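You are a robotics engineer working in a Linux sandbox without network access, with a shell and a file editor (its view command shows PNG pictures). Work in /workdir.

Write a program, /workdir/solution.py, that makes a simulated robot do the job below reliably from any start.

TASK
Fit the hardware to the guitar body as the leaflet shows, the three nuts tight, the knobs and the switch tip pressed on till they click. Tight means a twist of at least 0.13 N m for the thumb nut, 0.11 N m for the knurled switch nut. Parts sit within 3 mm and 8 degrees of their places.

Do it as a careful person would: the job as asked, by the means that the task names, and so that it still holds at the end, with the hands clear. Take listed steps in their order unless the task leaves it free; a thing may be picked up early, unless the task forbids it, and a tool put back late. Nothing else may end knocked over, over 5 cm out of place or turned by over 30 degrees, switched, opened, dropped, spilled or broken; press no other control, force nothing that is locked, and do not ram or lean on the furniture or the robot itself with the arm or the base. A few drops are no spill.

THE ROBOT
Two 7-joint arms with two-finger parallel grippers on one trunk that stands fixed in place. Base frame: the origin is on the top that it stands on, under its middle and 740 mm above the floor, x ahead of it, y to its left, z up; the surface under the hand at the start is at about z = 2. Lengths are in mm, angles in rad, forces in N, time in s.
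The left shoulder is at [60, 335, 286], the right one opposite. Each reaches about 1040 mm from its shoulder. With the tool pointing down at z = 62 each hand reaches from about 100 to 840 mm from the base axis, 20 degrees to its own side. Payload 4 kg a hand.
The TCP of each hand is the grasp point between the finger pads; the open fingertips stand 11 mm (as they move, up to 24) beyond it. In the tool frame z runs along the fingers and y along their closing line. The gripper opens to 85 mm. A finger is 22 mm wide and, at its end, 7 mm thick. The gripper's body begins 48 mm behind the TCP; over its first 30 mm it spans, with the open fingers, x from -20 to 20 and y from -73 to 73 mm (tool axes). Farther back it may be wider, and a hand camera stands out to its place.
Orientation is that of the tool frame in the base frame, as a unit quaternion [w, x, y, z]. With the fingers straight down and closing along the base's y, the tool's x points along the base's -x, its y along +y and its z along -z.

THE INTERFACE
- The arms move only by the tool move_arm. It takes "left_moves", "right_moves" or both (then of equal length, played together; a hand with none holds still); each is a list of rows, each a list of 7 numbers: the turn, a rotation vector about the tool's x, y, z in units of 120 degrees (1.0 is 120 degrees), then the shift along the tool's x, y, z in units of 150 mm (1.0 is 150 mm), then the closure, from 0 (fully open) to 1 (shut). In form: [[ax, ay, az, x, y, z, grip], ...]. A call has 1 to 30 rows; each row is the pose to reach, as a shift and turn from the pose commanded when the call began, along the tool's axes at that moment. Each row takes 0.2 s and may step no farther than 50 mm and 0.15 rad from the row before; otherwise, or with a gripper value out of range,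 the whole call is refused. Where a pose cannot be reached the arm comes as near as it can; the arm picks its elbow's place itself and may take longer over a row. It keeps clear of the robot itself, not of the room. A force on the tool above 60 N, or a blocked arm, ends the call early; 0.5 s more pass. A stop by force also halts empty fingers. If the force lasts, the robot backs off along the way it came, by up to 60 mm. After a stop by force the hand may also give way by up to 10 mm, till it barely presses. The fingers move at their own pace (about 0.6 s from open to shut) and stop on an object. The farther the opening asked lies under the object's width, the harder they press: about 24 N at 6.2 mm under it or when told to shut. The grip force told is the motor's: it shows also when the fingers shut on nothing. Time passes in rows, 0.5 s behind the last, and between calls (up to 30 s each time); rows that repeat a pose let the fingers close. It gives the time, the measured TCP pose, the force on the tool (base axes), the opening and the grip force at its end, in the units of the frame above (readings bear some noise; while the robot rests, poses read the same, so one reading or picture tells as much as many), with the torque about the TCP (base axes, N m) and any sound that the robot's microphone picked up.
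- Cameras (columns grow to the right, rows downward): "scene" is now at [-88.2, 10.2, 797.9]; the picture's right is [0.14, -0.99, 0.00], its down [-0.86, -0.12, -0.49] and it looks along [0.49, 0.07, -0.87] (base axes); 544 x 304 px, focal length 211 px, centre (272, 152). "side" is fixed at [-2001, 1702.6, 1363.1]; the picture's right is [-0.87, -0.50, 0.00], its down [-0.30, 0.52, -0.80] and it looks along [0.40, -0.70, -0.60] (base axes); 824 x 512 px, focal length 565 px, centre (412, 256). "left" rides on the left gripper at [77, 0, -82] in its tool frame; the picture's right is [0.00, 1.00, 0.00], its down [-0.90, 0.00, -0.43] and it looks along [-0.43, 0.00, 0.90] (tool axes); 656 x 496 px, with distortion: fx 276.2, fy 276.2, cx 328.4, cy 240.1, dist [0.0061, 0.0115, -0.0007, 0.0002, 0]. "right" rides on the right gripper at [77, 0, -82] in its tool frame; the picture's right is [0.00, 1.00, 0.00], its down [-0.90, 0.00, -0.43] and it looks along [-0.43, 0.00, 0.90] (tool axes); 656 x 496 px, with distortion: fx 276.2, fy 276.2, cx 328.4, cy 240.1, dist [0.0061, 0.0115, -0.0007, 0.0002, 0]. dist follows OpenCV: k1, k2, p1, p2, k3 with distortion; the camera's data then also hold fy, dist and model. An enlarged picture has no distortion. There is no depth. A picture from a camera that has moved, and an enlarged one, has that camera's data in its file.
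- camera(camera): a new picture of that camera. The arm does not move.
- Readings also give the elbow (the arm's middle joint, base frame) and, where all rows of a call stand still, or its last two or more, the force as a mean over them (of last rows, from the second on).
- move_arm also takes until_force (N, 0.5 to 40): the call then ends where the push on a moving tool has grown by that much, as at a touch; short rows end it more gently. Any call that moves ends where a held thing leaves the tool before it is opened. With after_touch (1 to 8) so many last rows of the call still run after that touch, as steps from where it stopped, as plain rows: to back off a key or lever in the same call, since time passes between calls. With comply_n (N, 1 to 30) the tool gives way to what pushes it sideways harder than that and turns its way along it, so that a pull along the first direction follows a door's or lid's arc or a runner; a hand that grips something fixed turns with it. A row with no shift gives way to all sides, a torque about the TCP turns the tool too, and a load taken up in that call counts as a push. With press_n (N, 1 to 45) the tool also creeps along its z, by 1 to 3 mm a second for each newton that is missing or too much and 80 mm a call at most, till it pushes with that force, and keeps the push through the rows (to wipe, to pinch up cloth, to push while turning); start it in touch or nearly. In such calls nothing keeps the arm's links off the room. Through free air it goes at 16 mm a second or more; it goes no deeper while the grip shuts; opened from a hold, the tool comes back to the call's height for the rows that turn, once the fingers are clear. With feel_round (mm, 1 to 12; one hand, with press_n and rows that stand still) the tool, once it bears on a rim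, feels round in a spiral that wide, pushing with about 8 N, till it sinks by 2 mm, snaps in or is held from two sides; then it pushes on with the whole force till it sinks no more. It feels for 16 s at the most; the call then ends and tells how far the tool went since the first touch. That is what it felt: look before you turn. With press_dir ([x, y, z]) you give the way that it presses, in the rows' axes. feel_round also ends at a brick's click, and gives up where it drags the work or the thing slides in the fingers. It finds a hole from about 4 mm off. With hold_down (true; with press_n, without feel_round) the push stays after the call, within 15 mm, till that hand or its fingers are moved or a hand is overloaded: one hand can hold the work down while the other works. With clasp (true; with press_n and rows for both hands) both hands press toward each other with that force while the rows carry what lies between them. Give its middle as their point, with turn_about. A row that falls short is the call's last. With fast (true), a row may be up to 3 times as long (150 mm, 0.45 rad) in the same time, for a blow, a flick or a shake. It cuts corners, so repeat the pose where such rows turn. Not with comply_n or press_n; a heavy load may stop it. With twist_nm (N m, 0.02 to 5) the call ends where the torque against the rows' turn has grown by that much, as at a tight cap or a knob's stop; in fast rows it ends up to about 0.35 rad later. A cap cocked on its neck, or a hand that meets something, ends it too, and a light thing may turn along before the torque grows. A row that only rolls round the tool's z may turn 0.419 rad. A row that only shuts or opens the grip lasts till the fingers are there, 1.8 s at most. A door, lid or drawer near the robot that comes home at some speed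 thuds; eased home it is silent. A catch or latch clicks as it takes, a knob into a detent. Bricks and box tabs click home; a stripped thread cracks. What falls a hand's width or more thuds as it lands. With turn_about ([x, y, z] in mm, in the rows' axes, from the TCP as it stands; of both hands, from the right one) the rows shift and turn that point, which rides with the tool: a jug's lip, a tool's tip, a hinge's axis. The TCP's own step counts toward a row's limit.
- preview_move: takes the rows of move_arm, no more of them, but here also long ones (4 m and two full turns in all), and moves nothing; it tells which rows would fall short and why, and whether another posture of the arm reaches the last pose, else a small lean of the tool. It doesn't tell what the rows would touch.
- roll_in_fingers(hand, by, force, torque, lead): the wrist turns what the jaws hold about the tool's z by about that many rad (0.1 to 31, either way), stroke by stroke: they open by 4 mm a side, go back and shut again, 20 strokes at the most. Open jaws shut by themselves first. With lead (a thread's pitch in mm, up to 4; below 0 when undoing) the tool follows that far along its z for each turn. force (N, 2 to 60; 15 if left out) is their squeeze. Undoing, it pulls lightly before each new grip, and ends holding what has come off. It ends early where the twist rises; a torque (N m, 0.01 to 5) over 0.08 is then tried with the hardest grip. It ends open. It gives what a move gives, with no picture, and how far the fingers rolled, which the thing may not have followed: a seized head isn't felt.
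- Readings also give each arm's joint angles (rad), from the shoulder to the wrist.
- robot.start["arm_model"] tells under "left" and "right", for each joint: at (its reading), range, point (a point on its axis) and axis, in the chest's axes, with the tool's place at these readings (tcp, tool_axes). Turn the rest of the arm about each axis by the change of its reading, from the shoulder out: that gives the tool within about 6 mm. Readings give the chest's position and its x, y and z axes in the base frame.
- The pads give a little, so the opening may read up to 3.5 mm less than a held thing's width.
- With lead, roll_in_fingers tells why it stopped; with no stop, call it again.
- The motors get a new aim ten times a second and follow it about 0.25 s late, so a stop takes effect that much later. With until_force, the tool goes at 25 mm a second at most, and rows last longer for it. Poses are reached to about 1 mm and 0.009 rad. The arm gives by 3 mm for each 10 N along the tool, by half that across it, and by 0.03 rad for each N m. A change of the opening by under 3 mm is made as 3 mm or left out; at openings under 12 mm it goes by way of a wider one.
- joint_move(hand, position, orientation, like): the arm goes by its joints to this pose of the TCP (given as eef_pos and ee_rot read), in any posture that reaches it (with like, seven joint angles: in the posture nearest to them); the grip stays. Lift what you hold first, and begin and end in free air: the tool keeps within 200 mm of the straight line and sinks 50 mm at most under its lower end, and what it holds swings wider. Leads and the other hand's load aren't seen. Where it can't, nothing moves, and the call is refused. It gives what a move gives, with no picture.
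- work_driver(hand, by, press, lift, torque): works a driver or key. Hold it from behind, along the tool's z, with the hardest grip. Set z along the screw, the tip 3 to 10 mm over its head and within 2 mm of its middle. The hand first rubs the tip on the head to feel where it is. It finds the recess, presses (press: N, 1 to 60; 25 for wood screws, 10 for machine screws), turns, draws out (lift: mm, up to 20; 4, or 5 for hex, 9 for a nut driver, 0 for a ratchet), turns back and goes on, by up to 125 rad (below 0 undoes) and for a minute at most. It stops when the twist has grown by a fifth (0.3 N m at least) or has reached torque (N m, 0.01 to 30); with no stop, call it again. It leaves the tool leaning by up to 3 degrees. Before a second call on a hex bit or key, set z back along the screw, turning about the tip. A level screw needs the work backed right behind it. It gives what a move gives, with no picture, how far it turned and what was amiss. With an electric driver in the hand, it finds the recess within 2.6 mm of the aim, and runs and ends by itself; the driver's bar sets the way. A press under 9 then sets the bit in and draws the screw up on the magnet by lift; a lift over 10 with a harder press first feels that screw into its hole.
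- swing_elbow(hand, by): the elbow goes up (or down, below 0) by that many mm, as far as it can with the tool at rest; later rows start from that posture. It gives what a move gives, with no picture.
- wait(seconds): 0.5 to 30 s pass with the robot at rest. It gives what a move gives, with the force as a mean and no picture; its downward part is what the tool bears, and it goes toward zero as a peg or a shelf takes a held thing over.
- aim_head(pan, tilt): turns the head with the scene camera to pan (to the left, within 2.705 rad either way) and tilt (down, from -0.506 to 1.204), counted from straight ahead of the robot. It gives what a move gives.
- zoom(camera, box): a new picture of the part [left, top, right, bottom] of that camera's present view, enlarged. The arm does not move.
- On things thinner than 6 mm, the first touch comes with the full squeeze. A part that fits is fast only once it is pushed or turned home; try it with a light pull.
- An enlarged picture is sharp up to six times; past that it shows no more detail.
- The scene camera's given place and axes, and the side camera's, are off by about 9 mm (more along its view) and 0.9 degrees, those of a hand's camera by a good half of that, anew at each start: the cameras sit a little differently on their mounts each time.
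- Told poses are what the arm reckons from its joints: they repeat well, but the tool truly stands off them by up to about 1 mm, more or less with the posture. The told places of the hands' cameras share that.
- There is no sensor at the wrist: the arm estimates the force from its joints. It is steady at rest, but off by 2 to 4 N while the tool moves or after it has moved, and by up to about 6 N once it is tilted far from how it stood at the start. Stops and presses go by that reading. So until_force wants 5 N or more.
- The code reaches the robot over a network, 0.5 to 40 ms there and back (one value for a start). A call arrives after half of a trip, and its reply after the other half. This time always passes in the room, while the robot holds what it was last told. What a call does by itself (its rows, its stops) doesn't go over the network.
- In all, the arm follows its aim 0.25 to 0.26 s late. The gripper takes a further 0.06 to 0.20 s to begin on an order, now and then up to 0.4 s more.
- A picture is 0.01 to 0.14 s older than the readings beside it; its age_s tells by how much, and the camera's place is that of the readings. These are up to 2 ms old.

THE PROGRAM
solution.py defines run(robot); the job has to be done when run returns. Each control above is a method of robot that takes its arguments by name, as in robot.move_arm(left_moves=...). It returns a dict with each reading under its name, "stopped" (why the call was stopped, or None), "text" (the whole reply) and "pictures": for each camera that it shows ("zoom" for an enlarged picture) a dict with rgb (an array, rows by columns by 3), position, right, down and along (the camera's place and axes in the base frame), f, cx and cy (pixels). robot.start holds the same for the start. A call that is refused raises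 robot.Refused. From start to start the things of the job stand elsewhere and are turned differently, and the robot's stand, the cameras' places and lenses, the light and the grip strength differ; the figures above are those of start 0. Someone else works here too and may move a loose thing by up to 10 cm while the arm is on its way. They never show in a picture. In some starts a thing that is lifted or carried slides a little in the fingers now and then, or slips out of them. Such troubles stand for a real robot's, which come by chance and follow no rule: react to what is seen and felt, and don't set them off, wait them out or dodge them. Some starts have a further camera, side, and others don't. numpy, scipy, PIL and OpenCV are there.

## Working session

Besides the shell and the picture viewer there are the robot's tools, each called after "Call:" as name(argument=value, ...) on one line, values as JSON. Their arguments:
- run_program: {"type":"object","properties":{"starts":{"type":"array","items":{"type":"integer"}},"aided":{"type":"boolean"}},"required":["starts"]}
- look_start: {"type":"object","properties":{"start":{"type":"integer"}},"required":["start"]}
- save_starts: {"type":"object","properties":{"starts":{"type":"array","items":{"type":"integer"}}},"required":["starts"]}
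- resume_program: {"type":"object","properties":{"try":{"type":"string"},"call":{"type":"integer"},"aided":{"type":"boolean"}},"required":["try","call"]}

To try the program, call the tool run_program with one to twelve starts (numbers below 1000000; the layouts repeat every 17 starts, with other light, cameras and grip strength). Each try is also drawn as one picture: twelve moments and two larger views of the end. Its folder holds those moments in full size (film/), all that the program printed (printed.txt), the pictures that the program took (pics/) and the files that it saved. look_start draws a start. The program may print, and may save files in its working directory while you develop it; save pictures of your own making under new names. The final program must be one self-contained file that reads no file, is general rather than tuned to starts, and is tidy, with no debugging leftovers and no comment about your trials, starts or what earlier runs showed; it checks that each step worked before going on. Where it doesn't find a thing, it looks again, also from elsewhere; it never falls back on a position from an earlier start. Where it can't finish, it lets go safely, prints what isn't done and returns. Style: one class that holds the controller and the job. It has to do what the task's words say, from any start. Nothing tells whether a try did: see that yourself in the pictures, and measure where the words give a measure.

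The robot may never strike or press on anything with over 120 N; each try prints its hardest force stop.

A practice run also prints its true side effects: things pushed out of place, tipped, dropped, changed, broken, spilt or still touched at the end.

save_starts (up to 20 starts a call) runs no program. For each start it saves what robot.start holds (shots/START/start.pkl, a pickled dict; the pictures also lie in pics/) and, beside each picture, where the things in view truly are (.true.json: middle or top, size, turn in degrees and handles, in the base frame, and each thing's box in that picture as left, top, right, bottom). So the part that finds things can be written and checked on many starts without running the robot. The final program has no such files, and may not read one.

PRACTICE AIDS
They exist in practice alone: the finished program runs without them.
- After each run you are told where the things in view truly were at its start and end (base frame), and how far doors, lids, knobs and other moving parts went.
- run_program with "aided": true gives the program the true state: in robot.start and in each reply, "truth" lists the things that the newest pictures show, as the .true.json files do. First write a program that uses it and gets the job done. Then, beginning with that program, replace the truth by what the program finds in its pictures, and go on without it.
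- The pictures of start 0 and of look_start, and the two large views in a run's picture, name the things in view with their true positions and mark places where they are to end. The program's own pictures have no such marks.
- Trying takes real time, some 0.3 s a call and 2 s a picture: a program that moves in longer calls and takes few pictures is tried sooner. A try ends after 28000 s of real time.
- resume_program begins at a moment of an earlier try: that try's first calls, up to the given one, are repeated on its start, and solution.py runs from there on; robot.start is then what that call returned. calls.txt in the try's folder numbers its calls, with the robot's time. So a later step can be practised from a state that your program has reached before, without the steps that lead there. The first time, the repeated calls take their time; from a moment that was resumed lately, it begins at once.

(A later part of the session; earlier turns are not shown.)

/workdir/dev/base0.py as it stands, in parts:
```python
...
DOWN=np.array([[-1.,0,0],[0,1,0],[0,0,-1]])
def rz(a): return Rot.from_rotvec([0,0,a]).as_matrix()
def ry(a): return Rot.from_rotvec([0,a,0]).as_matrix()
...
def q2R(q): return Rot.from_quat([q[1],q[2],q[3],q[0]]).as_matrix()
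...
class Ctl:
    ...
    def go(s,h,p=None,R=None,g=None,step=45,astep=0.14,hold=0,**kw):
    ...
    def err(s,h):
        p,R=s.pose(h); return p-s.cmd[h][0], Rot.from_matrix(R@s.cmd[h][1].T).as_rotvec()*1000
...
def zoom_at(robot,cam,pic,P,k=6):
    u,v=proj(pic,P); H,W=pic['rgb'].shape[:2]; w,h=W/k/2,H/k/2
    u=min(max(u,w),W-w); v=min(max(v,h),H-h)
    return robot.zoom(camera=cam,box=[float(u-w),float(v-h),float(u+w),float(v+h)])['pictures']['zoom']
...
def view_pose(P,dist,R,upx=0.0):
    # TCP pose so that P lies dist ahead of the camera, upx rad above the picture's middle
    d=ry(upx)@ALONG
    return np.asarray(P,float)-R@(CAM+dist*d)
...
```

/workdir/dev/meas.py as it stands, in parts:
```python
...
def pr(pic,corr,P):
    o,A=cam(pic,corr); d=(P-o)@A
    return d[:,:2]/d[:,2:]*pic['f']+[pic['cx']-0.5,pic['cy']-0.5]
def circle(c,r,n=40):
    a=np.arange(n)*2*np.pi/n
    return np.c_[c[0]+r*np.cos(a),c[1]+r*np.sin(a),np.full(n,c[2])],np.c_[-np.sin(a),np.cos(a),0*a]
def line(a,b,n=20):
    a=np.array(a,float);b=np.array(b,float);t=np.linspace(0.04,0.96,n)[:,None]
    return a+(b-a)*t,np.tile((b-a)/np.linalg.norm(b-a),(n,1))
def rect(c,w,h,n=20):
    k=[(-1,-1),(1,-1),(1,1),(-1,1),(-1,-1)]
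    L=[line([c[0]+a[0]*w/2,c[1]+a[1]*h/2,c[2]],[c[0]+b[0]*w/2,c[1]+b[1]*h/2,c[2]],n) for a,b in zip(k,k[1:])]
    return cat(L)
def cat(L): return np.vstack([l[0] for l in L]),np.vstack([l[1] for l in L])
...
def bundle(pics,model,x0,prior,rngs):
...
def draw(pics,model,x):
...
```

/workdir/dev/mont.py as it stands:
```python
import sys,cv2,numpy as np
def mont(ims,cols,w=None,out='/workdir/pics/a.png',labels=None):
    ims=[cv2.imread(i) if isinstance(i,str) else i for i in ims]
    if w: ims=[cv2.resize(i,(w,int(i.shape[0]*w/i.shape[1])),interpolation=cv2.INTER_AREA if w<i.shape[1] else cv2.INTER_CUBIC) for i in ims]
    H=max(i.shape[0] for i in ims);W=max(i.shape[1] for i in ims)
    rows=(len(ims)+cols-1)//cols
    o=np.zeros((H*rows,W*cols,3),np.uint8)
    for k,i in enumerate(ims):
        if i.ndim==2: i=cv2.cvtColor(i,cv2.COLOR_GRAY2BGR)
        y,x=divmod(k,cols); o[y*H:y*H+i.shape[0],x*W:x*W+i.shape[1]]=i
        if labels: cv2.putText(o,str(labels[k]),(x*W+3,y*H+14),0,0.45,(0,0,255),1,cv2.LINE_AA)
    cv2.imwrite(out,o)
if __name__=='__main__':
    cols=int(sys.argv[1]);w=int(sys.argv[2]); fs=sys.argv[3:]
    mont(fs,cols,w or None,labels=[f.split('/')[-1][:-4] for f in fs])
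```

View /workdir/pics/a.png

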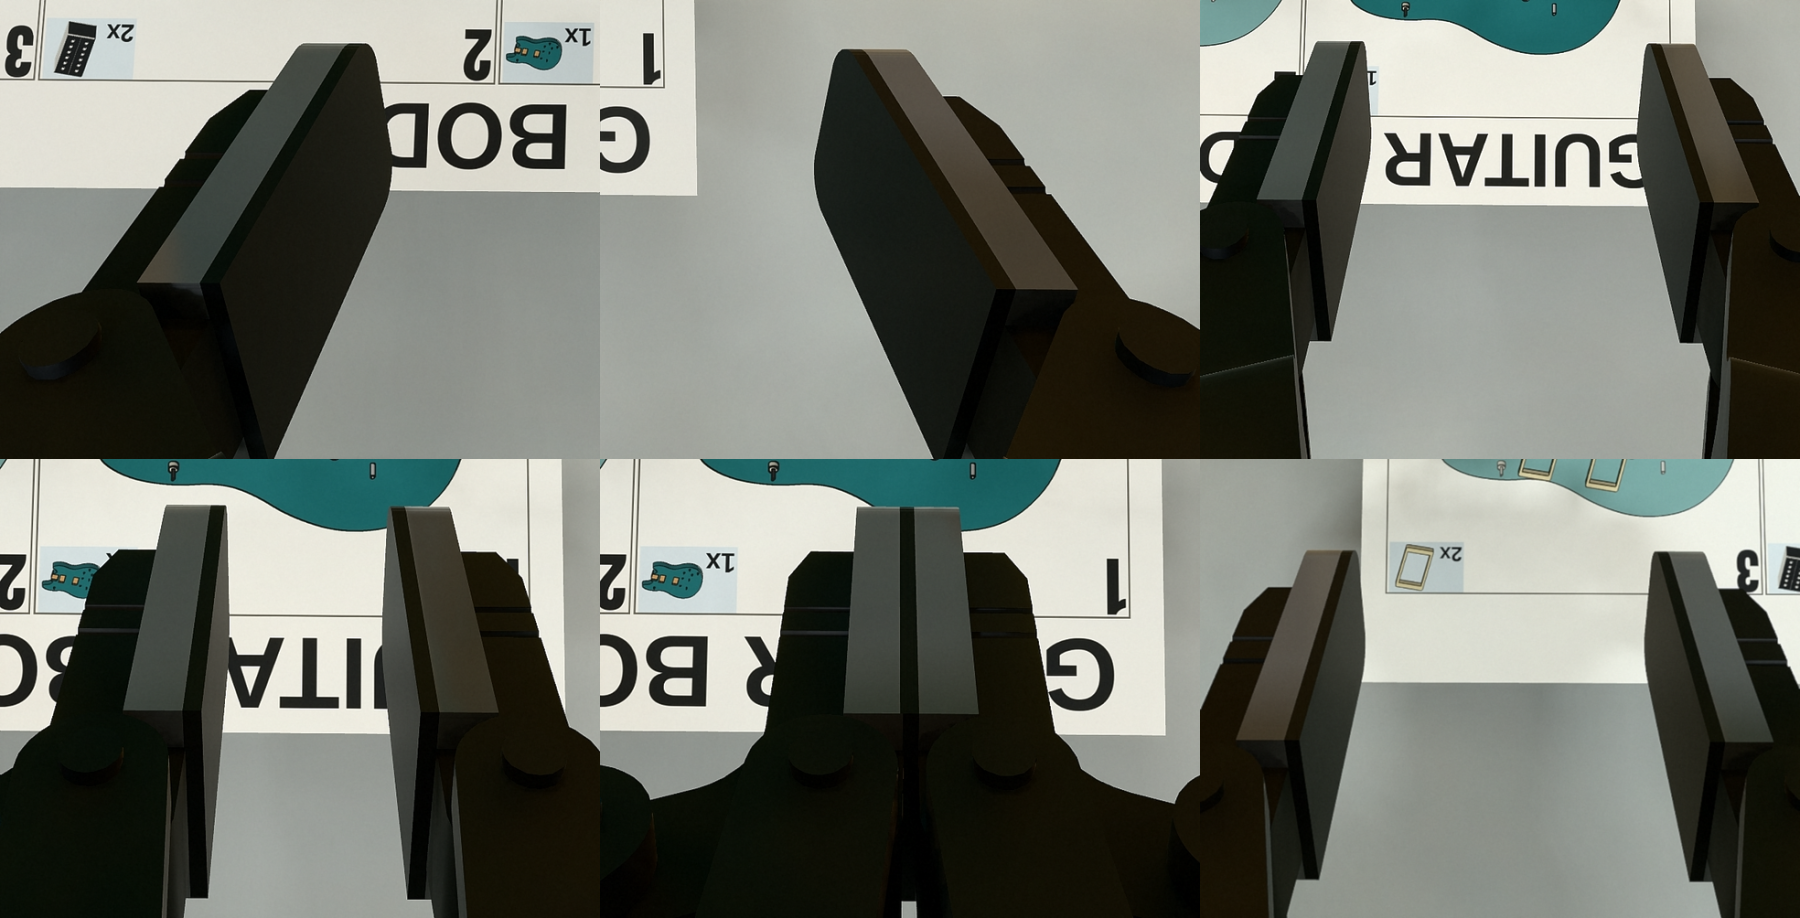

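```bash
cd /workdir; cat > dev/m2.py <<'EOF'
exec(open('/workdir/dev/meas.py').read())
D=dict(bx=365.,by=23.5,yaw=-90.,top=46.,cw=39.4,cl=71.4,c2=98.,bX=-44.,bY=37.,br=4.,bR=6.3,bz=46.3,sX=-90.,sY=41.,sz=67.2,sr=2.9,
 p1X=-74.,p1Y=-131.,p2X=-140.,p2Y=-109.,p3X=-42.,p3Y=-93.,p4X=-102.,p4Y=-87.,pz=60.6,pr=3,wX=136.,wY=91.,wz=71.5,wr=1.9,wbz=54.,wbr=5.9)
names=list(D)
def tealsearch(pics,x0):
    global prep
    old=prep
    def prep(rgb):
        g=np.log(rgb.astype(np.float32)+16); t=np.clip((g[...,0]-g[...,1]+0.05)*8,-1,1)
        return cv2.GaussianBlur(np.dstack([t,0*t,0*t]),(0,0),1)
    def model(x,i):
        P,T=cat([rect([0,0,46],39.4,71.4,20),rect([98,0,46],39.4,71.4,20)]); R=rz(np.radians(x[8]))
        return x[:6],P@R.T+[x[6],x[7],0],T@R.T
    x,e=bundle(pics,model,x0,np.array([4,4,4,8,8,8,5,5,2.]),[12,10,8,6,4,3,2,1,0.5,0.3])
    prep=old
    return x,e
res={}
for st in(0,7,9):
  for h in('left','right'):
    o=[x for x in pickle.load(open(f'runs/007_start{st}/close.pkl','rb'))[0] if x[0]==h]
    pics=[x[2] for x in o]
    xc,e=tealsearch(pics[:6],np.r_[np.zeros(6),365,23.5,-90]); print(st,h,xc,e)
    def model(x,i):
        d=dict(zip(names,x[6:])); globals().update({'_'+k:v for k,v in d.items()})
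        L=[rect([0,0,_top],_cw,_cl,20),rect([_c2,0,_top],_cw,_cl,20)]
        for s in(-1,1): L+=[circle([_bX,s*_bY,_bz],_br,20),circle([_bX,s*_bY,_bz],_bR,20),circle([_sX,s*_sY,_sz],_sr,20)]
        for k in'1234': L+=[circle([d[f'p{k}X'],d[f'p{k}Y'],_pz],_pr,20)]
        L+=[circle([_wX,_wY,_wz],_wr,20),circle([_wX,_wY,_wbz],_wbr,20)]
        P,T=cat(L); R=rz(np.radians(_yaw))
        return x[:6],P@R.T+[_bx,_by,0],T@R.T
    x0=np.r_[xc,list(D.values())[3:]]
    prior=np.r_[[4,4,4,8,8,8],np.full(len(D),3.)]
    x,e=bundle(pics,model,x0,prior,[1.5,1,0.6,0.4,0.3])
    print('   %.2f'%e,x[:6],' '.join(f'{k}={v:.2f}' for k,v in zip(names,x[6:])))
    res[st,h]=x
    if st==0 and h=='left': mont(draw(pics,model,x)[2::2],2,656)
pickle.dump(res,open('dev/cal007.pkl','wb'))
EOF
time python3 dev/m2.py
```

```text
0 left [ -3.3    6.23  -8.02  10.04  13.07  -4.66 364.86  23.33 -90.13] 0.354150905908725
   0.27 [-1.49  4.23 -4.84  5.46  6.9  -9.24] bx=364.85 by=23.52 yaw=-89.93 top=45.33 cw=39.11 cl=71.02 c2=97.83 bX=-44.04 bY=37.04 br=4.15 bR=6.48 bz=45.08 sX=-90.05 sY=41.01 sz=66.04 sr=2.85 p1X=-74.17 p1Y=-130.05 p2X=-140.14 p2Y=-108.01 p3X=-42.06 p3Y=-92.08 p4X=-102.12 p4Y=-86.06 pz=58.62 pr=2.97 wX=135.74 wY=91.68 wz=70.58 wr=2.10 wbz=53.59 wbr=5.92
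0 right [  2.17   4.19  -0.89  11.59   1.83  15.72 365.13  24.17 -90.28] 0.32633427902480905
   0.38 [ 2.8   1.91  2.01  4.79  0.11 11.21] bx=365.17 by=24.32 yaw=-89.96 top=45.33 cw=39.35 cl=71.51 c2=97.88 bX=-44.02 bY=37.03 br=3.97 bR=6.62 bz=45.39 sX=-89.93 sY=41.04 sz=66.43 sr=3.00 p1X=-74.15 p1Y=-130.04 p2X=-140.10 p2Y=-107.93 p3X=-42.07 p3Y=-92.14 p4X=-102.12 p4Y=-85.99 pz=59.14 pr=3.00 wX=136.26 wY=90.40 wz=70.76 wr=1.49 wbz=54.38 wbr=6.52
7 left [ -3.08   1.62  -6.26   0.81   9.56   3.42 365.1   24.6  -90.29] 0.34454910199737
   0.27 [-2.    0.29 -2.9  -1.11  6.57 -2.56] bx=365.11 by=24.75 yaw=-89.96 top=45.08 cw=39.16 cl=71.04 c2=97.92 bX=-44.06 bY=37.04 br=4.16 bR=6.47 bz=45.02 sX=-89.99 sY=41.02 sz=66.06 sr=2.83 p1X=-74.08 p1Y=-130.08 p2X=-140.23 p2Y=-108.14 p3X=-42.06 p3Y=-92.11 p4X=-102.09 p4Y=-86.11 pz=58.58 pr=2.90 wX=135.92 wY=91.81 wz=70.28 wr=2.08 wbz=53.19 wbr=5.90
7 right [ -0.16  -1.45  -2.27  -0.72  -3.99  -1.05 364.74  23.79 -90.  ] 0.3325026067598626
   0.38 [ 0.56 -2.53  0.31 -3.43 -6.63 -3.04] bx=364.78 by=23.92 yaw=-89.91 top=45.78 cw=39.28 cl=71.24 c2=97.96 bX=-44.06 bY=36.99 br=4.02 bR=6.58 bz=45.86 sX=-89.97 sY=40.94 sz=66.95 sr=2.93 p1X=-74.19 p1Y=-129.82 p2X=-140.24 p2Y=-107.72 p3X=-42.15 p3Y=-92.05 p4X=-102.12 p4Y=-85.81 pz=59.24 pr=2.97 wX=136.01 wY=91.79 wz=71.11 wr=2.21 wbz=53.81 wbr=6.04
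9 left [ -3.52  -4.28   7.89  10.75   6.16   5.92 365.21  24.25 -90.19] 0.4260570261074019
   0.41 [-2.94 -4.89 10.09 10.75  4.73  1.14] bx=365.15 by=24.37 yaw=-89.93 top=45.22 cw=39.40 cl=71.26 c2=97.97 bX=-44.13 bY=37.13 br=3.97 bR=6.65 bz=44.77 sX=-90.15 sY=41.14 sz=65.88 sr=2.99 p1X=-74.19 p1Y=-130.09 p2X=-140.27 p2Y=-108.12 p3X=-42.09 p3Y=-92.31 p4X=-102.12 p4Y=-86.15 pz=58.53 pr=3.01 wX=135.88 wY=91.61 wz=70.73 wr=2.30 wbz=53.43 wbr=6.10
9 right [ -3.69   4.59  -8.16   8.7    8.18   0.38 365.49  23.96 -90.15] 0.3597601163773418
   0.30 [-2.02  3.46 -6.13  5.84  2.3  -3.83] bx=365.52 by=24.15 yaw=-90.04 top=45.63 cw=39.20 cl=71.25 c2=98.07 bX=-44.07 bY=37.07 br=4.18 bR=6.47 bz=45.54 sX=-90.09 sY=41.02 sz=66.52 sr=2.78 p1X=-74.09 p1Y=-130.17 p2X=-140.35 p2Y=-108.08 p3X=-42.14 p3Y=-92.13 p4X=-102.09 p4Y=-86.08 pz=58.85 pr=2.91 wX=136.13 wY=92.04 wz=71.05 wr=2.11 wbz=53.82 wbr=5.91
real	0m22.249s
user	0m26.286s
sys	0m0.372s
```

View /workdir/pics/a.png

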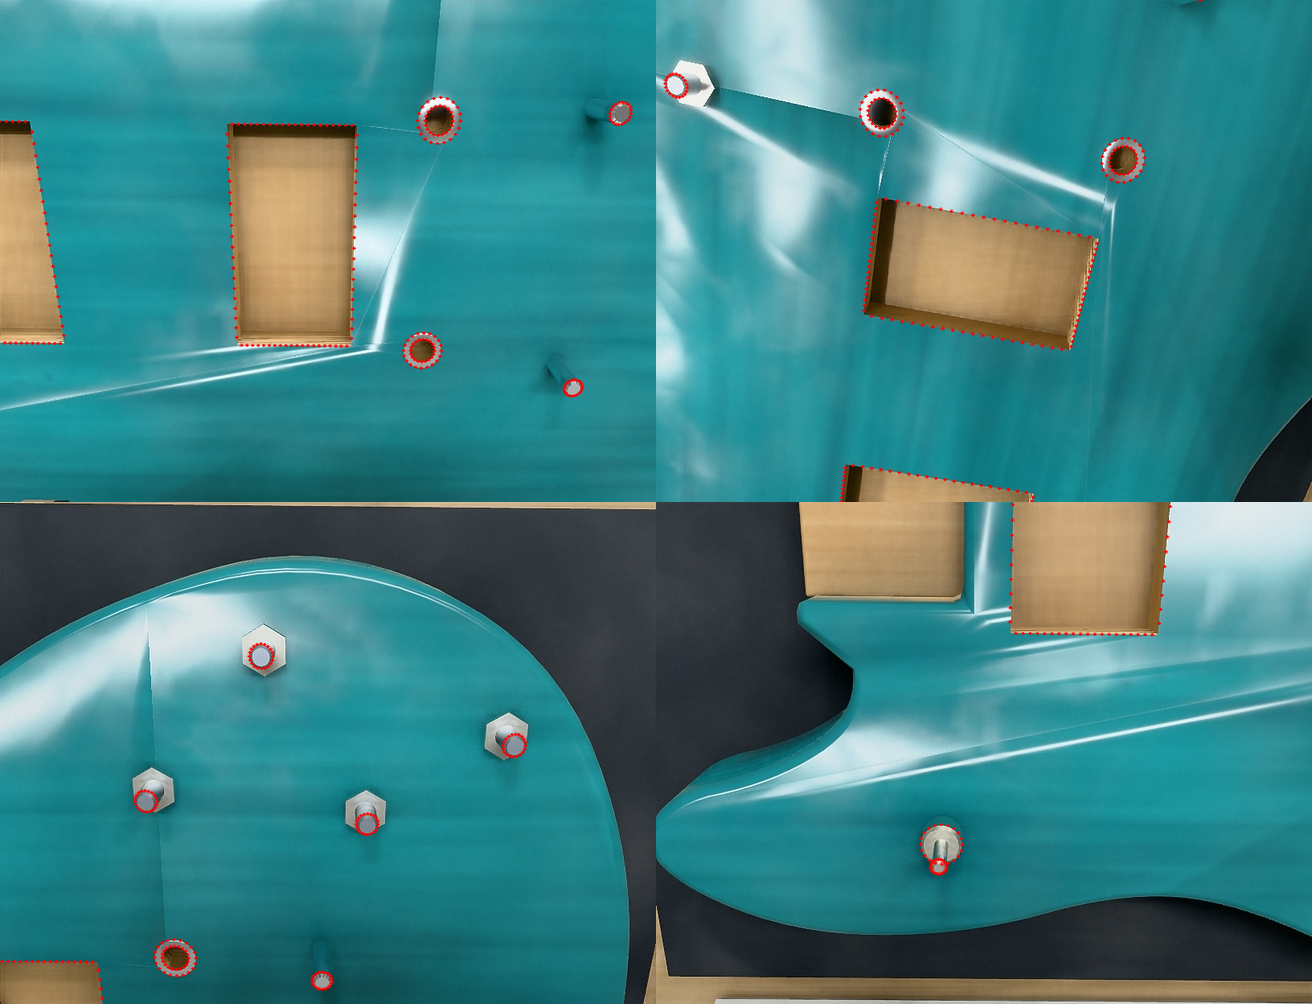

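```bash
cd /workdir; cat > dev/m3.py <<'EOF'
exec(open('/workdir/dev/meas.py').read())
cal=pickle.load(open('dev/cal007.pkl','rb'))
def tip(w): return 11+np.sqrt(57.5**2-(37-(85.4-w)/2)**2)-44
A0=np.array([[0,-0.9023,-0.4312],[1,0,0],[0,-0.4312,0.9023]])
ims=[]
for st in(0,7,9):
  for h in('left','right'):
    f=[x for x in pickle.load(open(f'runs/007_start{st}/close.pkl','rb'))[1] if x[0]==h]
    pics=[]
    for x in f:
        p=dict(x[2]); r=x[3]; R=q2R(r[h+'_ee_rot']); 
        A=np.stack([p['right'],p['down'],p['along']],1)
        if x is f[0]: print('told',R.T@(p['position']-r[h+'_eef_pos']),(R.T@A)[:,2]*1000)
        p['position']=np.array([77.,0,-82]);p['right'],p['down'],p['along']=A0.T; pics.append(p)
    ws=[x[3][h+'_grip_width'] for x in f]
    def model(x,i):
        dx,dy,dz,th,ln,hw=x[:6]; w=ws[i]+x[6+max(0,i-1)]; z=tip(w)+dz; L=[]
        for s in(-1,1):
            y=s*w/2+dy
            L+=[line([dx+hw,y+s*th,z-ln],[dx+hw,y+s*th,z-4],20),line([dx+hw,y+s*1.3,z-ln],[dx+hw,y+s*th,z-ln],10),line([dx+hw,y+s*1.2,z-ln],[dx+hw,y+s*1.2,z-4],10)]
            if w>10: L+=[line([dx-hw,y,z-ln],[dx-hw,y,z-5],20),line([dx-hw+5,y,z],[dx+hw-5,y,z],10)]
        P,T=cat(L)
        return cal[st,h][:6],P,T
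    x0=np.r_[0,0,0,7.5,37.5,11,0,0,0,0]
    x,e=bundle(pics,model,x0,np.r_[2,2,2,1,1,1,1,1,1,1.],[1.5,1,0.6,0.4,0.3,0.2])
    print(st,h,'%.2f'%e,x,ws)
    if h=='left' and st==0: ims+=draw(pics,model,x)[1:]
mont(ims,2,656)
EOF
time python3 dev/m3.py
```

```text
told [ 77.2   -0.74 -81.72] [-431.69    1.47  902.03]
0 left 0.28 [ 0.64  0.19 -0.52  7.02 37.9  11.22 -0.18 -0.1  -0.04 -0.56] [85.1, 85.1, 42.4, 18.4, 0.0]
told [ 77.26   0.1  -80.86] [-431.62   -1.4   902.06]
0 right 0.23 [ 0.41  0.18 -1.13  7.41 37.62 11.11 -0.33 -0.16 -0.08 -0.59] [85.1, 85.1, 43.2, 19.2, 0.0]
told [ 77.     0.32 -81.4 ] [-429.6     0.56  902.97]
7 left 0.28 [ 0.61  0.1  -0.53  7.22 37.82 11.22 -0.24  0.14 -0.07 -0.1 ] [85.1, 85.1, 41.9, 19.2, 0.0]
told [ 77.19  -0.1  -80.7 ] [-429.37    0.01  903.14]
7 right 0.33 [-0.04  0.38 -1.06  6.43 36.64 11.17  0.15  0.29  0.27  1.  ] [85.1, 85.1, 42.4, 18.4, 0.0]
told [ 77.65   0.52 -81.52] [-430.55   -0.64  902.64]
9 left 0.27 [ 0.18  0.05 -0.54  7.42 37.7  11.14 -0.34 -0.   -0.02 -0.54] [85.3, 85.3, 42.4, 18.5, 0.0]
told [ 77.05  -0.1  -80.93] [-430.14   -0.5   902.79]
9 right 0.31 [-0.33 -0.12 -0.5   7.42 37.03 11.35  0.23  0.42  0.23 -0.54] [85.3, 85.3, 42.4, 18.5, 0.0]
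real	0m4.855s
user	0m4.719s
sys	0m0.307s
```

View /workdir/pics/a.png

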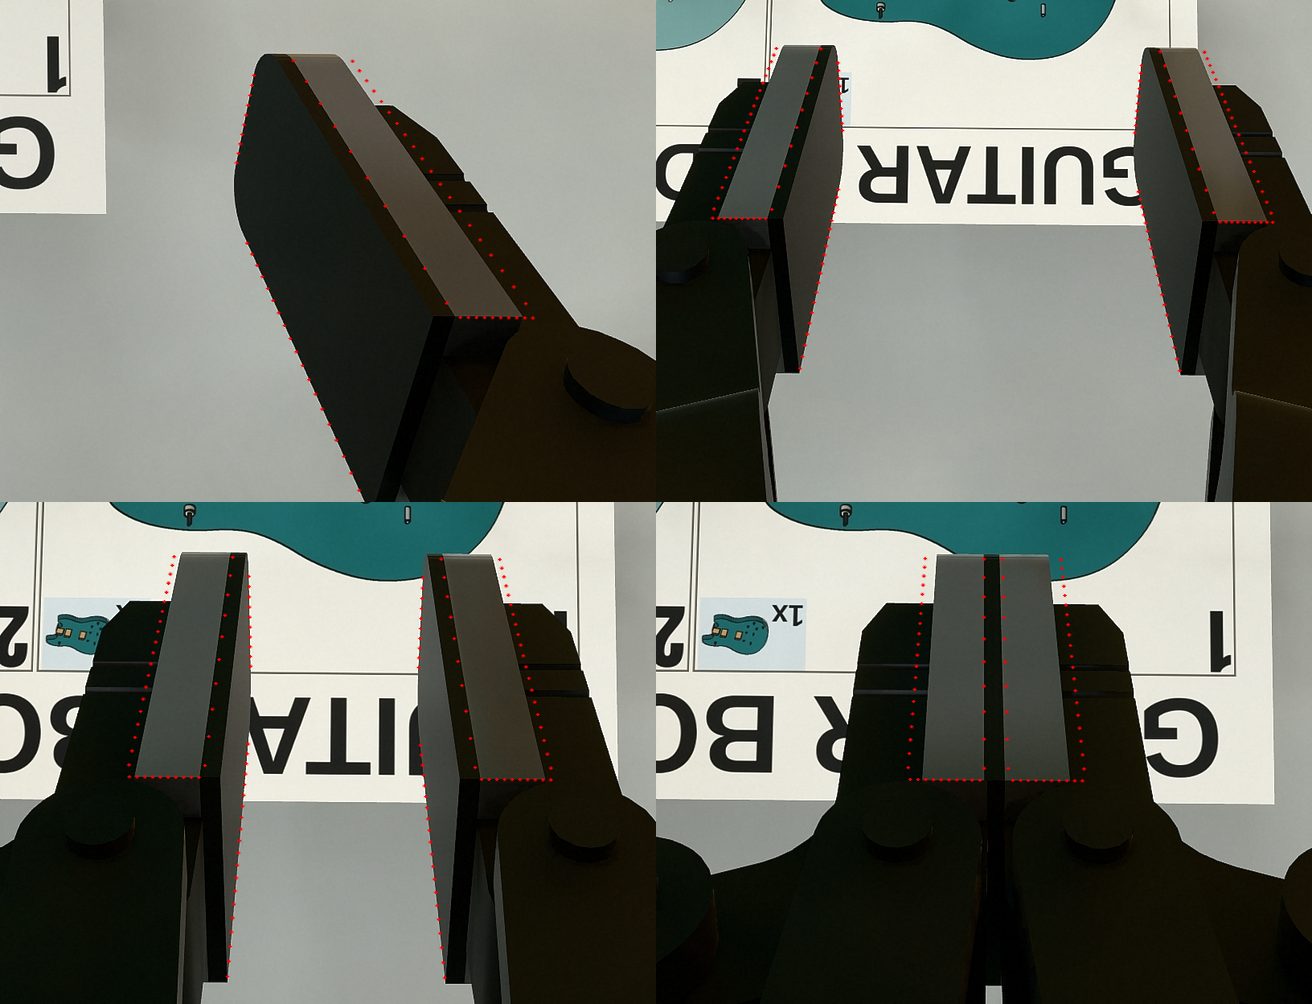

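```bash
cd /workdir; cat > dev/m4.py <<'EOF'
exec(open('/workdir/dev/meas.py').read())
for st in(0,7):
  for h in('left','right'):
    o,f=pickle.load(open(f'runs/007_start{st}/close.pkl','rb'))
    print(st,h)
    for x in [x for x in f+o if x[0]==h][1::2]:
        p=x[2]; r=x[3]; R=q2R(r[h+'_ee_rot']); A=np.stack([p['right'],p['down'],p['along']],1)
        A0=np.array([[0,-0.9023,-0.4312],[1,0,0],[0,-0.4312,0.9023]])
        print('  ',R.T@(p['position']-r[h+'_eef_pos']),p['position']-r[h+'_eef_pos']-A@A0.T@[77,0,-81.5],Rot.from_matrix(R.T@A@A0.T).as_rotvec()*1000,p['age_s'])
EOF
python3 dev/m4.py
```

```text
0 left
   [ 77.2   -0.74 -81.72] [-0.26 -0.58  0.16] [-1.24 -0.56 -0.82] 0.021
   [ 77.28  -0.74 -81.77] [-0.35 -0.56  0.17] [-1.33 -0.62 -0.91] 0.048
   [ 77.41   0.7  -81.22] [-0.46 -0.35 -0.3 ] [2.29 0.2  1.49] 0.033
   [ 77.3   -0.55 -81.4 ] [-0.29 -0.76 -0.11] [1.01 0.   1.66] 0.022
   [ 76.37  -0.6  -81.4 ] [-0.37 -0.66 -0.15] [-0.69  0.5  -0.77] 0.035
   [ 77.27  -0.45 -81.51] [-0.31 -0.5  -0.04] [0.59 0.56 0.02] 0.045
   [ 77.22  -0.34 -80.99] [-0.11 -0.46 -0.41] [ 1.37 -1.32  0.22] 0.04
0 right
   [ 77.26   0.1  -80.86] [ 0.11 -0.02 -0.64] [ 1.71 -0.48 -0.21] 0.041
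   [ 77.26   0.1  -80.86] [ 0.11 -0.02 -0.64] [ 1.64 -0.48 -0.23] 0.026
   [ 76.62   0.2  -81.03] [-0.04  0.19 -0.67] [1.16 2.62 0.38] 0.034
   [ 77.14  -0.08 -80.55] [-0.19 -0.18 -1.02] [0.69 0.79 0.6 ] 0.037
   [ 77.04  -0.03 -80.52] [-0.07  0.03 -0.98] [-1.47  0.    2.01] 0.037
   [ 76.98   0.07 -80.91] [ 0.05 -0.14 -0.57] [ 1.43 -0.25  1.14] 0.023
   [ 77.1  -0.3 -80.5] [-0.12 -0.26 -1.03] [-0.21  0.31 -0.16] 0.055
7 left
   [ 77.     0.32 -81.4 ] [-0.01  0.37 -0.27] [-0.85  1.74  0.33] 0.098
   [ 77.     0.32 -81.4 ] [-0.01  0.36 -0.27] [-0.76  1.74  0.33] 0.092
   [ 76.4    0.09 -81.2 ] [ 0.06  0.57 -0.34] [-0.52  0.38  1.28] 0.096
   [ 76.84   0.55 -81.15] [-0.    0.48 -0.52] [-0.8   2.13  1.65] 0.096
   [ 77.62   0.11 -81.38] [-0.23  0.67 -0.19] [2.06 0.94 0.78] 0.082
   [ 76.96   0.51 -81.45] [-0.05  0.62 -0.14] [-1.56  1.09  0.12] 0.102
   [ 76.84   0.77 -81.25] [ 0.02  0.64 -0.39] [-0.03  1.77  1.8 ] 0.094
7 right
   [ 77.19  -0.1  -80.7 ] [ 0.16 -0.12 -1.02] [-0.24  2.1   0.54] 0.103
   [ 77.24  -0.1  -80.61] [ 0.15 -0.12 -1.11] [-0.24  2.02  0.54] 0.087
   [ 76.53  -0.53 -80.68] [ 0.53  0.29 -0.92] [-0.31  1.19 -0.43] 0.102
   [ 76.76  -0.21 -80.55] [ 0.13 -0.26 -1.07] [-0.29  1.44  0.92] 0.102
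   [ 76.63  -0.04 -80.7 ] [-0.   -0.27 -0.9 ] [ 0.84  1.4  -0.76] 0.111
   [ 77.12   0.12 -80.69] [-0.2   0.01 -0.89] [0.45 0.97 0.91] 0.098
   [ 76.76  -0.21 -80.85] [ 0.1  -0.23 -0.79] [-0.88  1.76  1.21] 0.083
```

```bash
cd /workdir; cat > dev/m3.py <<'EOF'
exec(open('/workdir/dev/meas.py').read())
cal=pickle.load(open('dev/cal007.pkl','rb'))
def tip(w): return 11+np.sqrt(57.5**2-(37-(85.4-w)/2)**2)-44
A0=np.array([[0,-0.9023,-0.4312],[1,0,0],[0,-0.4312,0.9023]])
ims=[]
def pads(w,dx,dy,dz,th,ln,hw,rb,tilt=0):
    z=tip(w)+dz; L=[]
    for s in(-1,1):
        y=s*w/2+dy
        M=[line([dx+hw,y+s*th,z-ln+1],[dx+hw,y+s*th,z-4],20),line([dx+hw,y+s*1.6,z-ln],[dx+hw,y+s*(th-0.5),z-ln],10),line([dx+hw,y+s*rb,z-ln],[dx+hw,y+s*rb,z-4],10)]
        if w>10: M+=[line([dx-hw,y,z-ln],[dx-hw,y,z-5],20),line([dx-hw+5,y,z],[dx+hw-5,y,z],10)]
        P,T=cat(M); P[:,1]+=s*tilt*(P[:,2]-z+20)/1000; L.append((P,T))
    return cat(L)
allx=[]
data={}
for st in(0,7,9):
  for h in('left','right'):
    f=[x for x in pickle.load(open(f'runs/007_start{st}/close.pkl','rb'))[1] if x[0]==h][:4]
    pics=[]
    for x in f:
        p=dict(x[2]); p['position']=np.array([77.,0,-81.5]);p['right'],p['down'],p['along']=A0.T; pics.append(p)
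    ws=[x[3][h+'_grip_width'] for x in f]; data[st,h]=pics,ws
    def model(x,i):
        k=max(0,i-1)
        return (cal[st,h][:6],*pads(ws[i]+x[8+k],*x[:8]))
    x0=np.r_[0,0,0,6.4,37.5,11,1.2,0,0,0,0]
    x,e=bundle(pics,model,x0,np.r_[2,2,2,.3,.3,.3,.3,10,1,1,1],[1.,0.6,0.4,0.3,0.2,0.15])
    print(st,h,'%.2f'%e,x); allx.append(x)
g=np.mean(allx,0); print(g)
for (st,h),(pics,ws) in data.items():
    def model(x,i):
        k=max(0,i-1)
        return (x[:6],*pads(ws[i]+x[6+k],*g[:8]))
    x,e=bundle(pics,model,np.r_[cal[st,h][:6],0,0,0],np.r_[40,40,40,80,80,80,.3,.3,.3],[0.6,0.4,0.3,0.2,0.15])
    print(st,h,'%.2f'%e,x[:6]-cal[st,h][:6],x[6:])
EOF
time python3 dev/m3.py
```

```text
0 left 0.17 [ 0.1   0.2   0.47  6.58 37.45 10.98  1.56  0.11  0.13  0.02  0.03]
0 right 0.13 [-0.18  0.17 -0.01  6.6  37.41 10.94  1.5  -0.06  0.09  0.03  0.02]
7 left 0.09 [-0.2   0.12  0.86  6.61 37.59 11.    1.59  0.5   0.33  0.4   0.06]
7 right 0.21 [-0.35  0.39 -0.43  6.61 37.54 10.98  1.53 -0.25  0.28  0.32  0.26]
9 left 0.16 [-0.38  0.06  0.44  6.61 37.47 10.91  1.52  0.77 -0.    0.13  0.05]
9 right 0.17 [-0.92 -0.11  0.54  6.62 37.2  11.1   1.58  0.44  0.56  0.57  0.3 ]
[-0.32  0.14  0.31  6.6  37.44 10.98  1.55  0.25  0.23  0.25  0.12]
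0 left 0.22 [-0.05  0.07  0.44 -1.38  0.17  1.01] [0.19 0.03 0.02]
0 right 0.20 [-0.11 -0.    0.19  0.69  0.66 -0.11] [0.16 0.09 0.04]
7 left 0.24 [ 0.05 -0.05  0.47 -2.23 -0.    0.45] [ 0.09  0.26 -0.01]
7 right 0.11 [-0.39 -0.37  0.9  -0.37  1.44  0.57] [0.12 0.24 0.22]
9 left 0.17 [ 0.13 -0.34 -0.15 -2.88 -0.18  0.88] [0.08 0.19 0.06]
9 right 0.09 [ 0.31 -0.62  0.81 -2.35 -0.69 -0.95] [-0.08  0.22  0.14]
real	0m6.958s
user	0m6.860s
sys	0m0.272s
```

```bash
cd /workdir; cat dev/base0.py > solution.py; cat >> solution.py <<'EOF'
def run(robot):
    c=Ctl(robot)
    out=[]
    c.go('right',[400,-250,330])
    c.go('left',[400,150,200],rz(np.pi/2)@DOWN,g=0.65)
    R=rz(np.pi/2)@ry(-1.1)@DOWN
    c.go('right',view_pose([400,150,250],330,R,0.2),R,hold=3)
    print(c.err('right'))
    pic=robot.camera(camera='right')['pictures']['right']
    out.append((zoom_at(robot,'right',pic,[400,150,250],2.4),c.last))
    c.go('left',[400,150,200],rz(np.pi)@DOWN,hold=3)
    out.append((zoom_at(robot,'right',pic,[400,150,280],2.),c.last))
    pickle.dump(out,open('close.pkl','wb'))
    c.go('right',[400,-350,330],DOWN)
    c.go('left',[430,170,85],rz(np.pi)@DOWN,g=1,hold=5)
    def show(t): r=c.last; print(t,r['t'],r['left_eef_pos'],r['left_force'],r['left_grip_width'],r['stopped'])
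    show('above')
    def raw(dz,n=1,**k):
        c.last=robot.move_arm(left_moves=[[0,0,0,0,0,dz/150*(i+1)/n,1] for i in range(n)],**k)
    raw(25,25,until_force=6); show('touch'); print(c.last['text'][:200])
    c.last=robot.wait(seconds=2); show('wait')
    raw(0,3); show('zero')
    raw(-10,1); c.last=robot.wait(seconds=2); show('up10')
    raw(20,5,until_force=6); show('touch fast')
    raw(0,10,press_n=15); show('press'); print(c.last['text'][:200])
    c.last=robot.wait(seconds=2); show('wait')
    raw(-10,1); c.last=robot.wait(seconds=2); show('up10')
    raw(-50,2); 
    r=robot.preview_move(left_moves=[[0,0,0,-3,0,0,1]]); print(r)
    r=robot.preview_move(left_moves=[[0,0,0,-0.3,0,0,1]]); print(r)
    r=robot.preview_move(left_moves=[[0,0,2.5,0,0,0,1]]); print(r)
EOF
```

```text
(no output)
```

Call:
run_program(starts=[0])

```text
start 0: the program ran to its end; ended at 43 s after 23 calls; force stops 0; side effects: none; picture: runs/008_start0/film.png
truly, at the start (base frame, mm): guitar body middle [365.0, 7.0, 37.0], turned -90.0 degrees; humbucker middle [565.0, -281.0, 13.0], turned 40.0 degrees; pickup ring middle [361.0, -260.0, 22.0], turned -179.0 degrees; humbucker middle [208.0, -295.0, 26.0], turned 55.0 degrees; pickup ring middle [446.0, -422.0, 15.0], turned 22.0 degrees; bridge post middle [362.0, 259.0, 20.0], turned -51.0 degrees; bridge middle [164.0, 357.0, 7.0], turned -163.0 degrees; tailpiece middle [282.0, 469.0, 7.0], turned 136.0 degrees; switch ring middle [483.0, -279.0, 27.0], turned -90.0 degrees; thumb nut middle [155.0, 195.0, 6.0], turned -21.0 degrees; black volume knob middle [293.0, 346.0, 27.0], turned -16.0 degrees; cream tone knob middle [565.0, 312.0, 9.0], turned 156.0 degrees; thumb nut middle [182.0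, 128.0, 6.0], turned -76.0 degrees; black volume knob middle [413.0, 245.0, 10.0], turned 122.0 degrees; cream tone knob middle [253.0, 335.0, 27.0], turned 21.0 degrees; knurled switch nut middle [216.0, -409.0, 4.0], turned -21.0 degrees
truly, at the end (base frame, mm): guitar body middle [365.0, 6.0, 37.0], turned -90.0 degrees; humbucker middle [565.0, -281.0, 13.0], turned 40.0 degrees; pickup ring middle [361.0, -260.0, 22.0], turned -179.0 degrees; humbucker middle [208.0, -295.0, 26.0], turned 55.0 degrees; pickup ring middle [446.0, -422.0, 15.0], turned 22.0 degrees; bridge post middle [362.0, 259.0, 20.0], turned -51.0 degrees; bridge middle [164.0, 357.0, 7.0], turned -163.0 degrees; tailpiece middle [282.0, 469.0, 7.0], turned 136.0 degrees; switch ring middle [483.0, -279.0, 27.0], turned -90.0 degrees; black volume knob middle [293.0, 346.0, 27.0], turned -16.0 degrees; cream tone knob middle [565.0, 312.0, 9.0], turned 156.0 degrees; black volume knob middle [413.0, 245.0, 10.0], turned 122.0 degrees; cream tone knob middle [253.0, 335.0, 27.0], turned 21.0 degrees; knurled switch nut middle [216.0, -409.0, 4.0], turned -21.0 degrees; switch tip middle [452.0, -235.0, 6.0], turned 78.0 degrees; knob board middle [375.0, 335.0, 9.0], turned -90.0 degrees
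(array([0.2 , 0.29, 0.15]), array([ 0.25, -0.47, -1.95]))
above 21.4 [430.2, 170.3, 85.1] [-0.8, -1.8, 0.9] 0.0 None
touch 25.9 [430.0, 170.0, 69.7] [0.1, -0.1, 1.2] 0.0 stopped in row 20 (left hand): the force on the tool changed by as much as was asked; the commanded pose now lies on the row's line, as far along as the tool got
t: 25.9
left_eef_pos: [430.0, 170.0, 69.7]
left_ee_rot: [0.001, 1.0, -0.001, -0.002]
left_force: [0.1, -0.1, 1.2]
left_moment: [-0.15, -0.01, 0.05]
left_grip_width: 0.0
left_grasp_force: 14.1
left_joi
wait 28.4 [430.1, 170.0, 69.7] [0.4, -0.1, 0.8] 0.0 None
zero 29.5 [430.1, 170.0, 69.7] [0.3, 0.0, 0.7] 0.0 None
up10 32.7 [430.1, 170.2, 79.9] [-0.2, -0.2, -0.6] 0.0 None
touch fast 34.2 [430.0, 170.1, 69.6] [-0.1, 0.5, 1.3] 0.0 stopped in row 5 (left hand): the force on the tool changed by as much as was asked; the commanded pose now lies on the row's line, as far along as the tool got
press 36.7 [429.9, 170.1, 69.5] [-3.4, 2.0, 14.1] 0.0 None
t: 36.7
left_eef_pos: [429.9, 170.1, 69.5]
left_ee_rot: [0.001, 1.0, -0.001, -0.001]
left_force: [-3.4, 2.0, 14.1]
left_mean force: [-3.42, 1.97, 14.19]
left_moment: [-0.07, 0.03, 0.09]
left_grip_widt
wait 39.2 [429.9, 170.1, 69.5] [-3.3, 2.0, 14.2] 0.0 None
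up10 42.4 [429.9, 170.1, 73.5] [0.7, -1.6, 0.4] 0.0 None
{'stopped': None, 'text': 'left hand would fall short: row 1 (row 1: joint 4 at its end (1 is at the shoulder); short by 161.0 mm and 0.0 rad; no clear posture reaches the last pose from here; it does with the tool turned by [0.262, 0.0, 0.0] rad about the base axes)', 'left hand would fall short': 'row 1 (row 1: joint 4 at its end (1 is at the shoulder); short by 161.0 mm and 0.0 rad; no clear posture reaches the last pose from here; it does with the tool turned by [0.262, 0.0, 0.0] rad about the base axes)', 'pictures': {}}
{'stopped': None, 'text': 'every row is in reach', 'every row is in reach': '', 'pictures': {}}
{'stopped': None, 'text': 'left hand would fall short: row 1 (row 1: joint 6, 7 at its end (1 is at the shoulder); short by 2.0 mm and 0.471 rad; another posture of the arm reaches the last pose)', 'left hand would fall short': 'row 1 (row 1: joint 6, 7 at its end (1 is at the shoulder); short by 2.0 mm and 0.471 rad; another posture of the arm reaches the last pose)', 'pictures': {}}
```

```bash
cd /workdir; cat > dev/m5.py <<'EOF'
exec(open('/workdir/dev/meas.py').read())
cal=pickle.load(open('dev/cal007.pkl','rb'))
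o=pickle.load(open('runs/008_start0/close.pkl','rb'))
ims=[]
for k,(p,r) in enumerate(o):
    im=cv2.resize(p['rgb'][...,::-1],None,fx=1.3,fy=1.3); R=q2R(r['left_ee_rot']); t=np.array(r['left_eef_pos'])
    for z in range(-160,41,20):
        for a in range(-80,121,20):
            u=pr(p,cal[0,'right'][:6],(R@([0,a,z] if k==0 else [a,0,z])+t)[None])[0]*1.3
            cv2.circle(im,(int(u[0]),int(u[1])),4 if a==z==0 else 2,(0,0,255),-1)
    ims.append(im)
mont(ims,2)
EOF
python3 dev/m5.py
```

```text
(no output)
```

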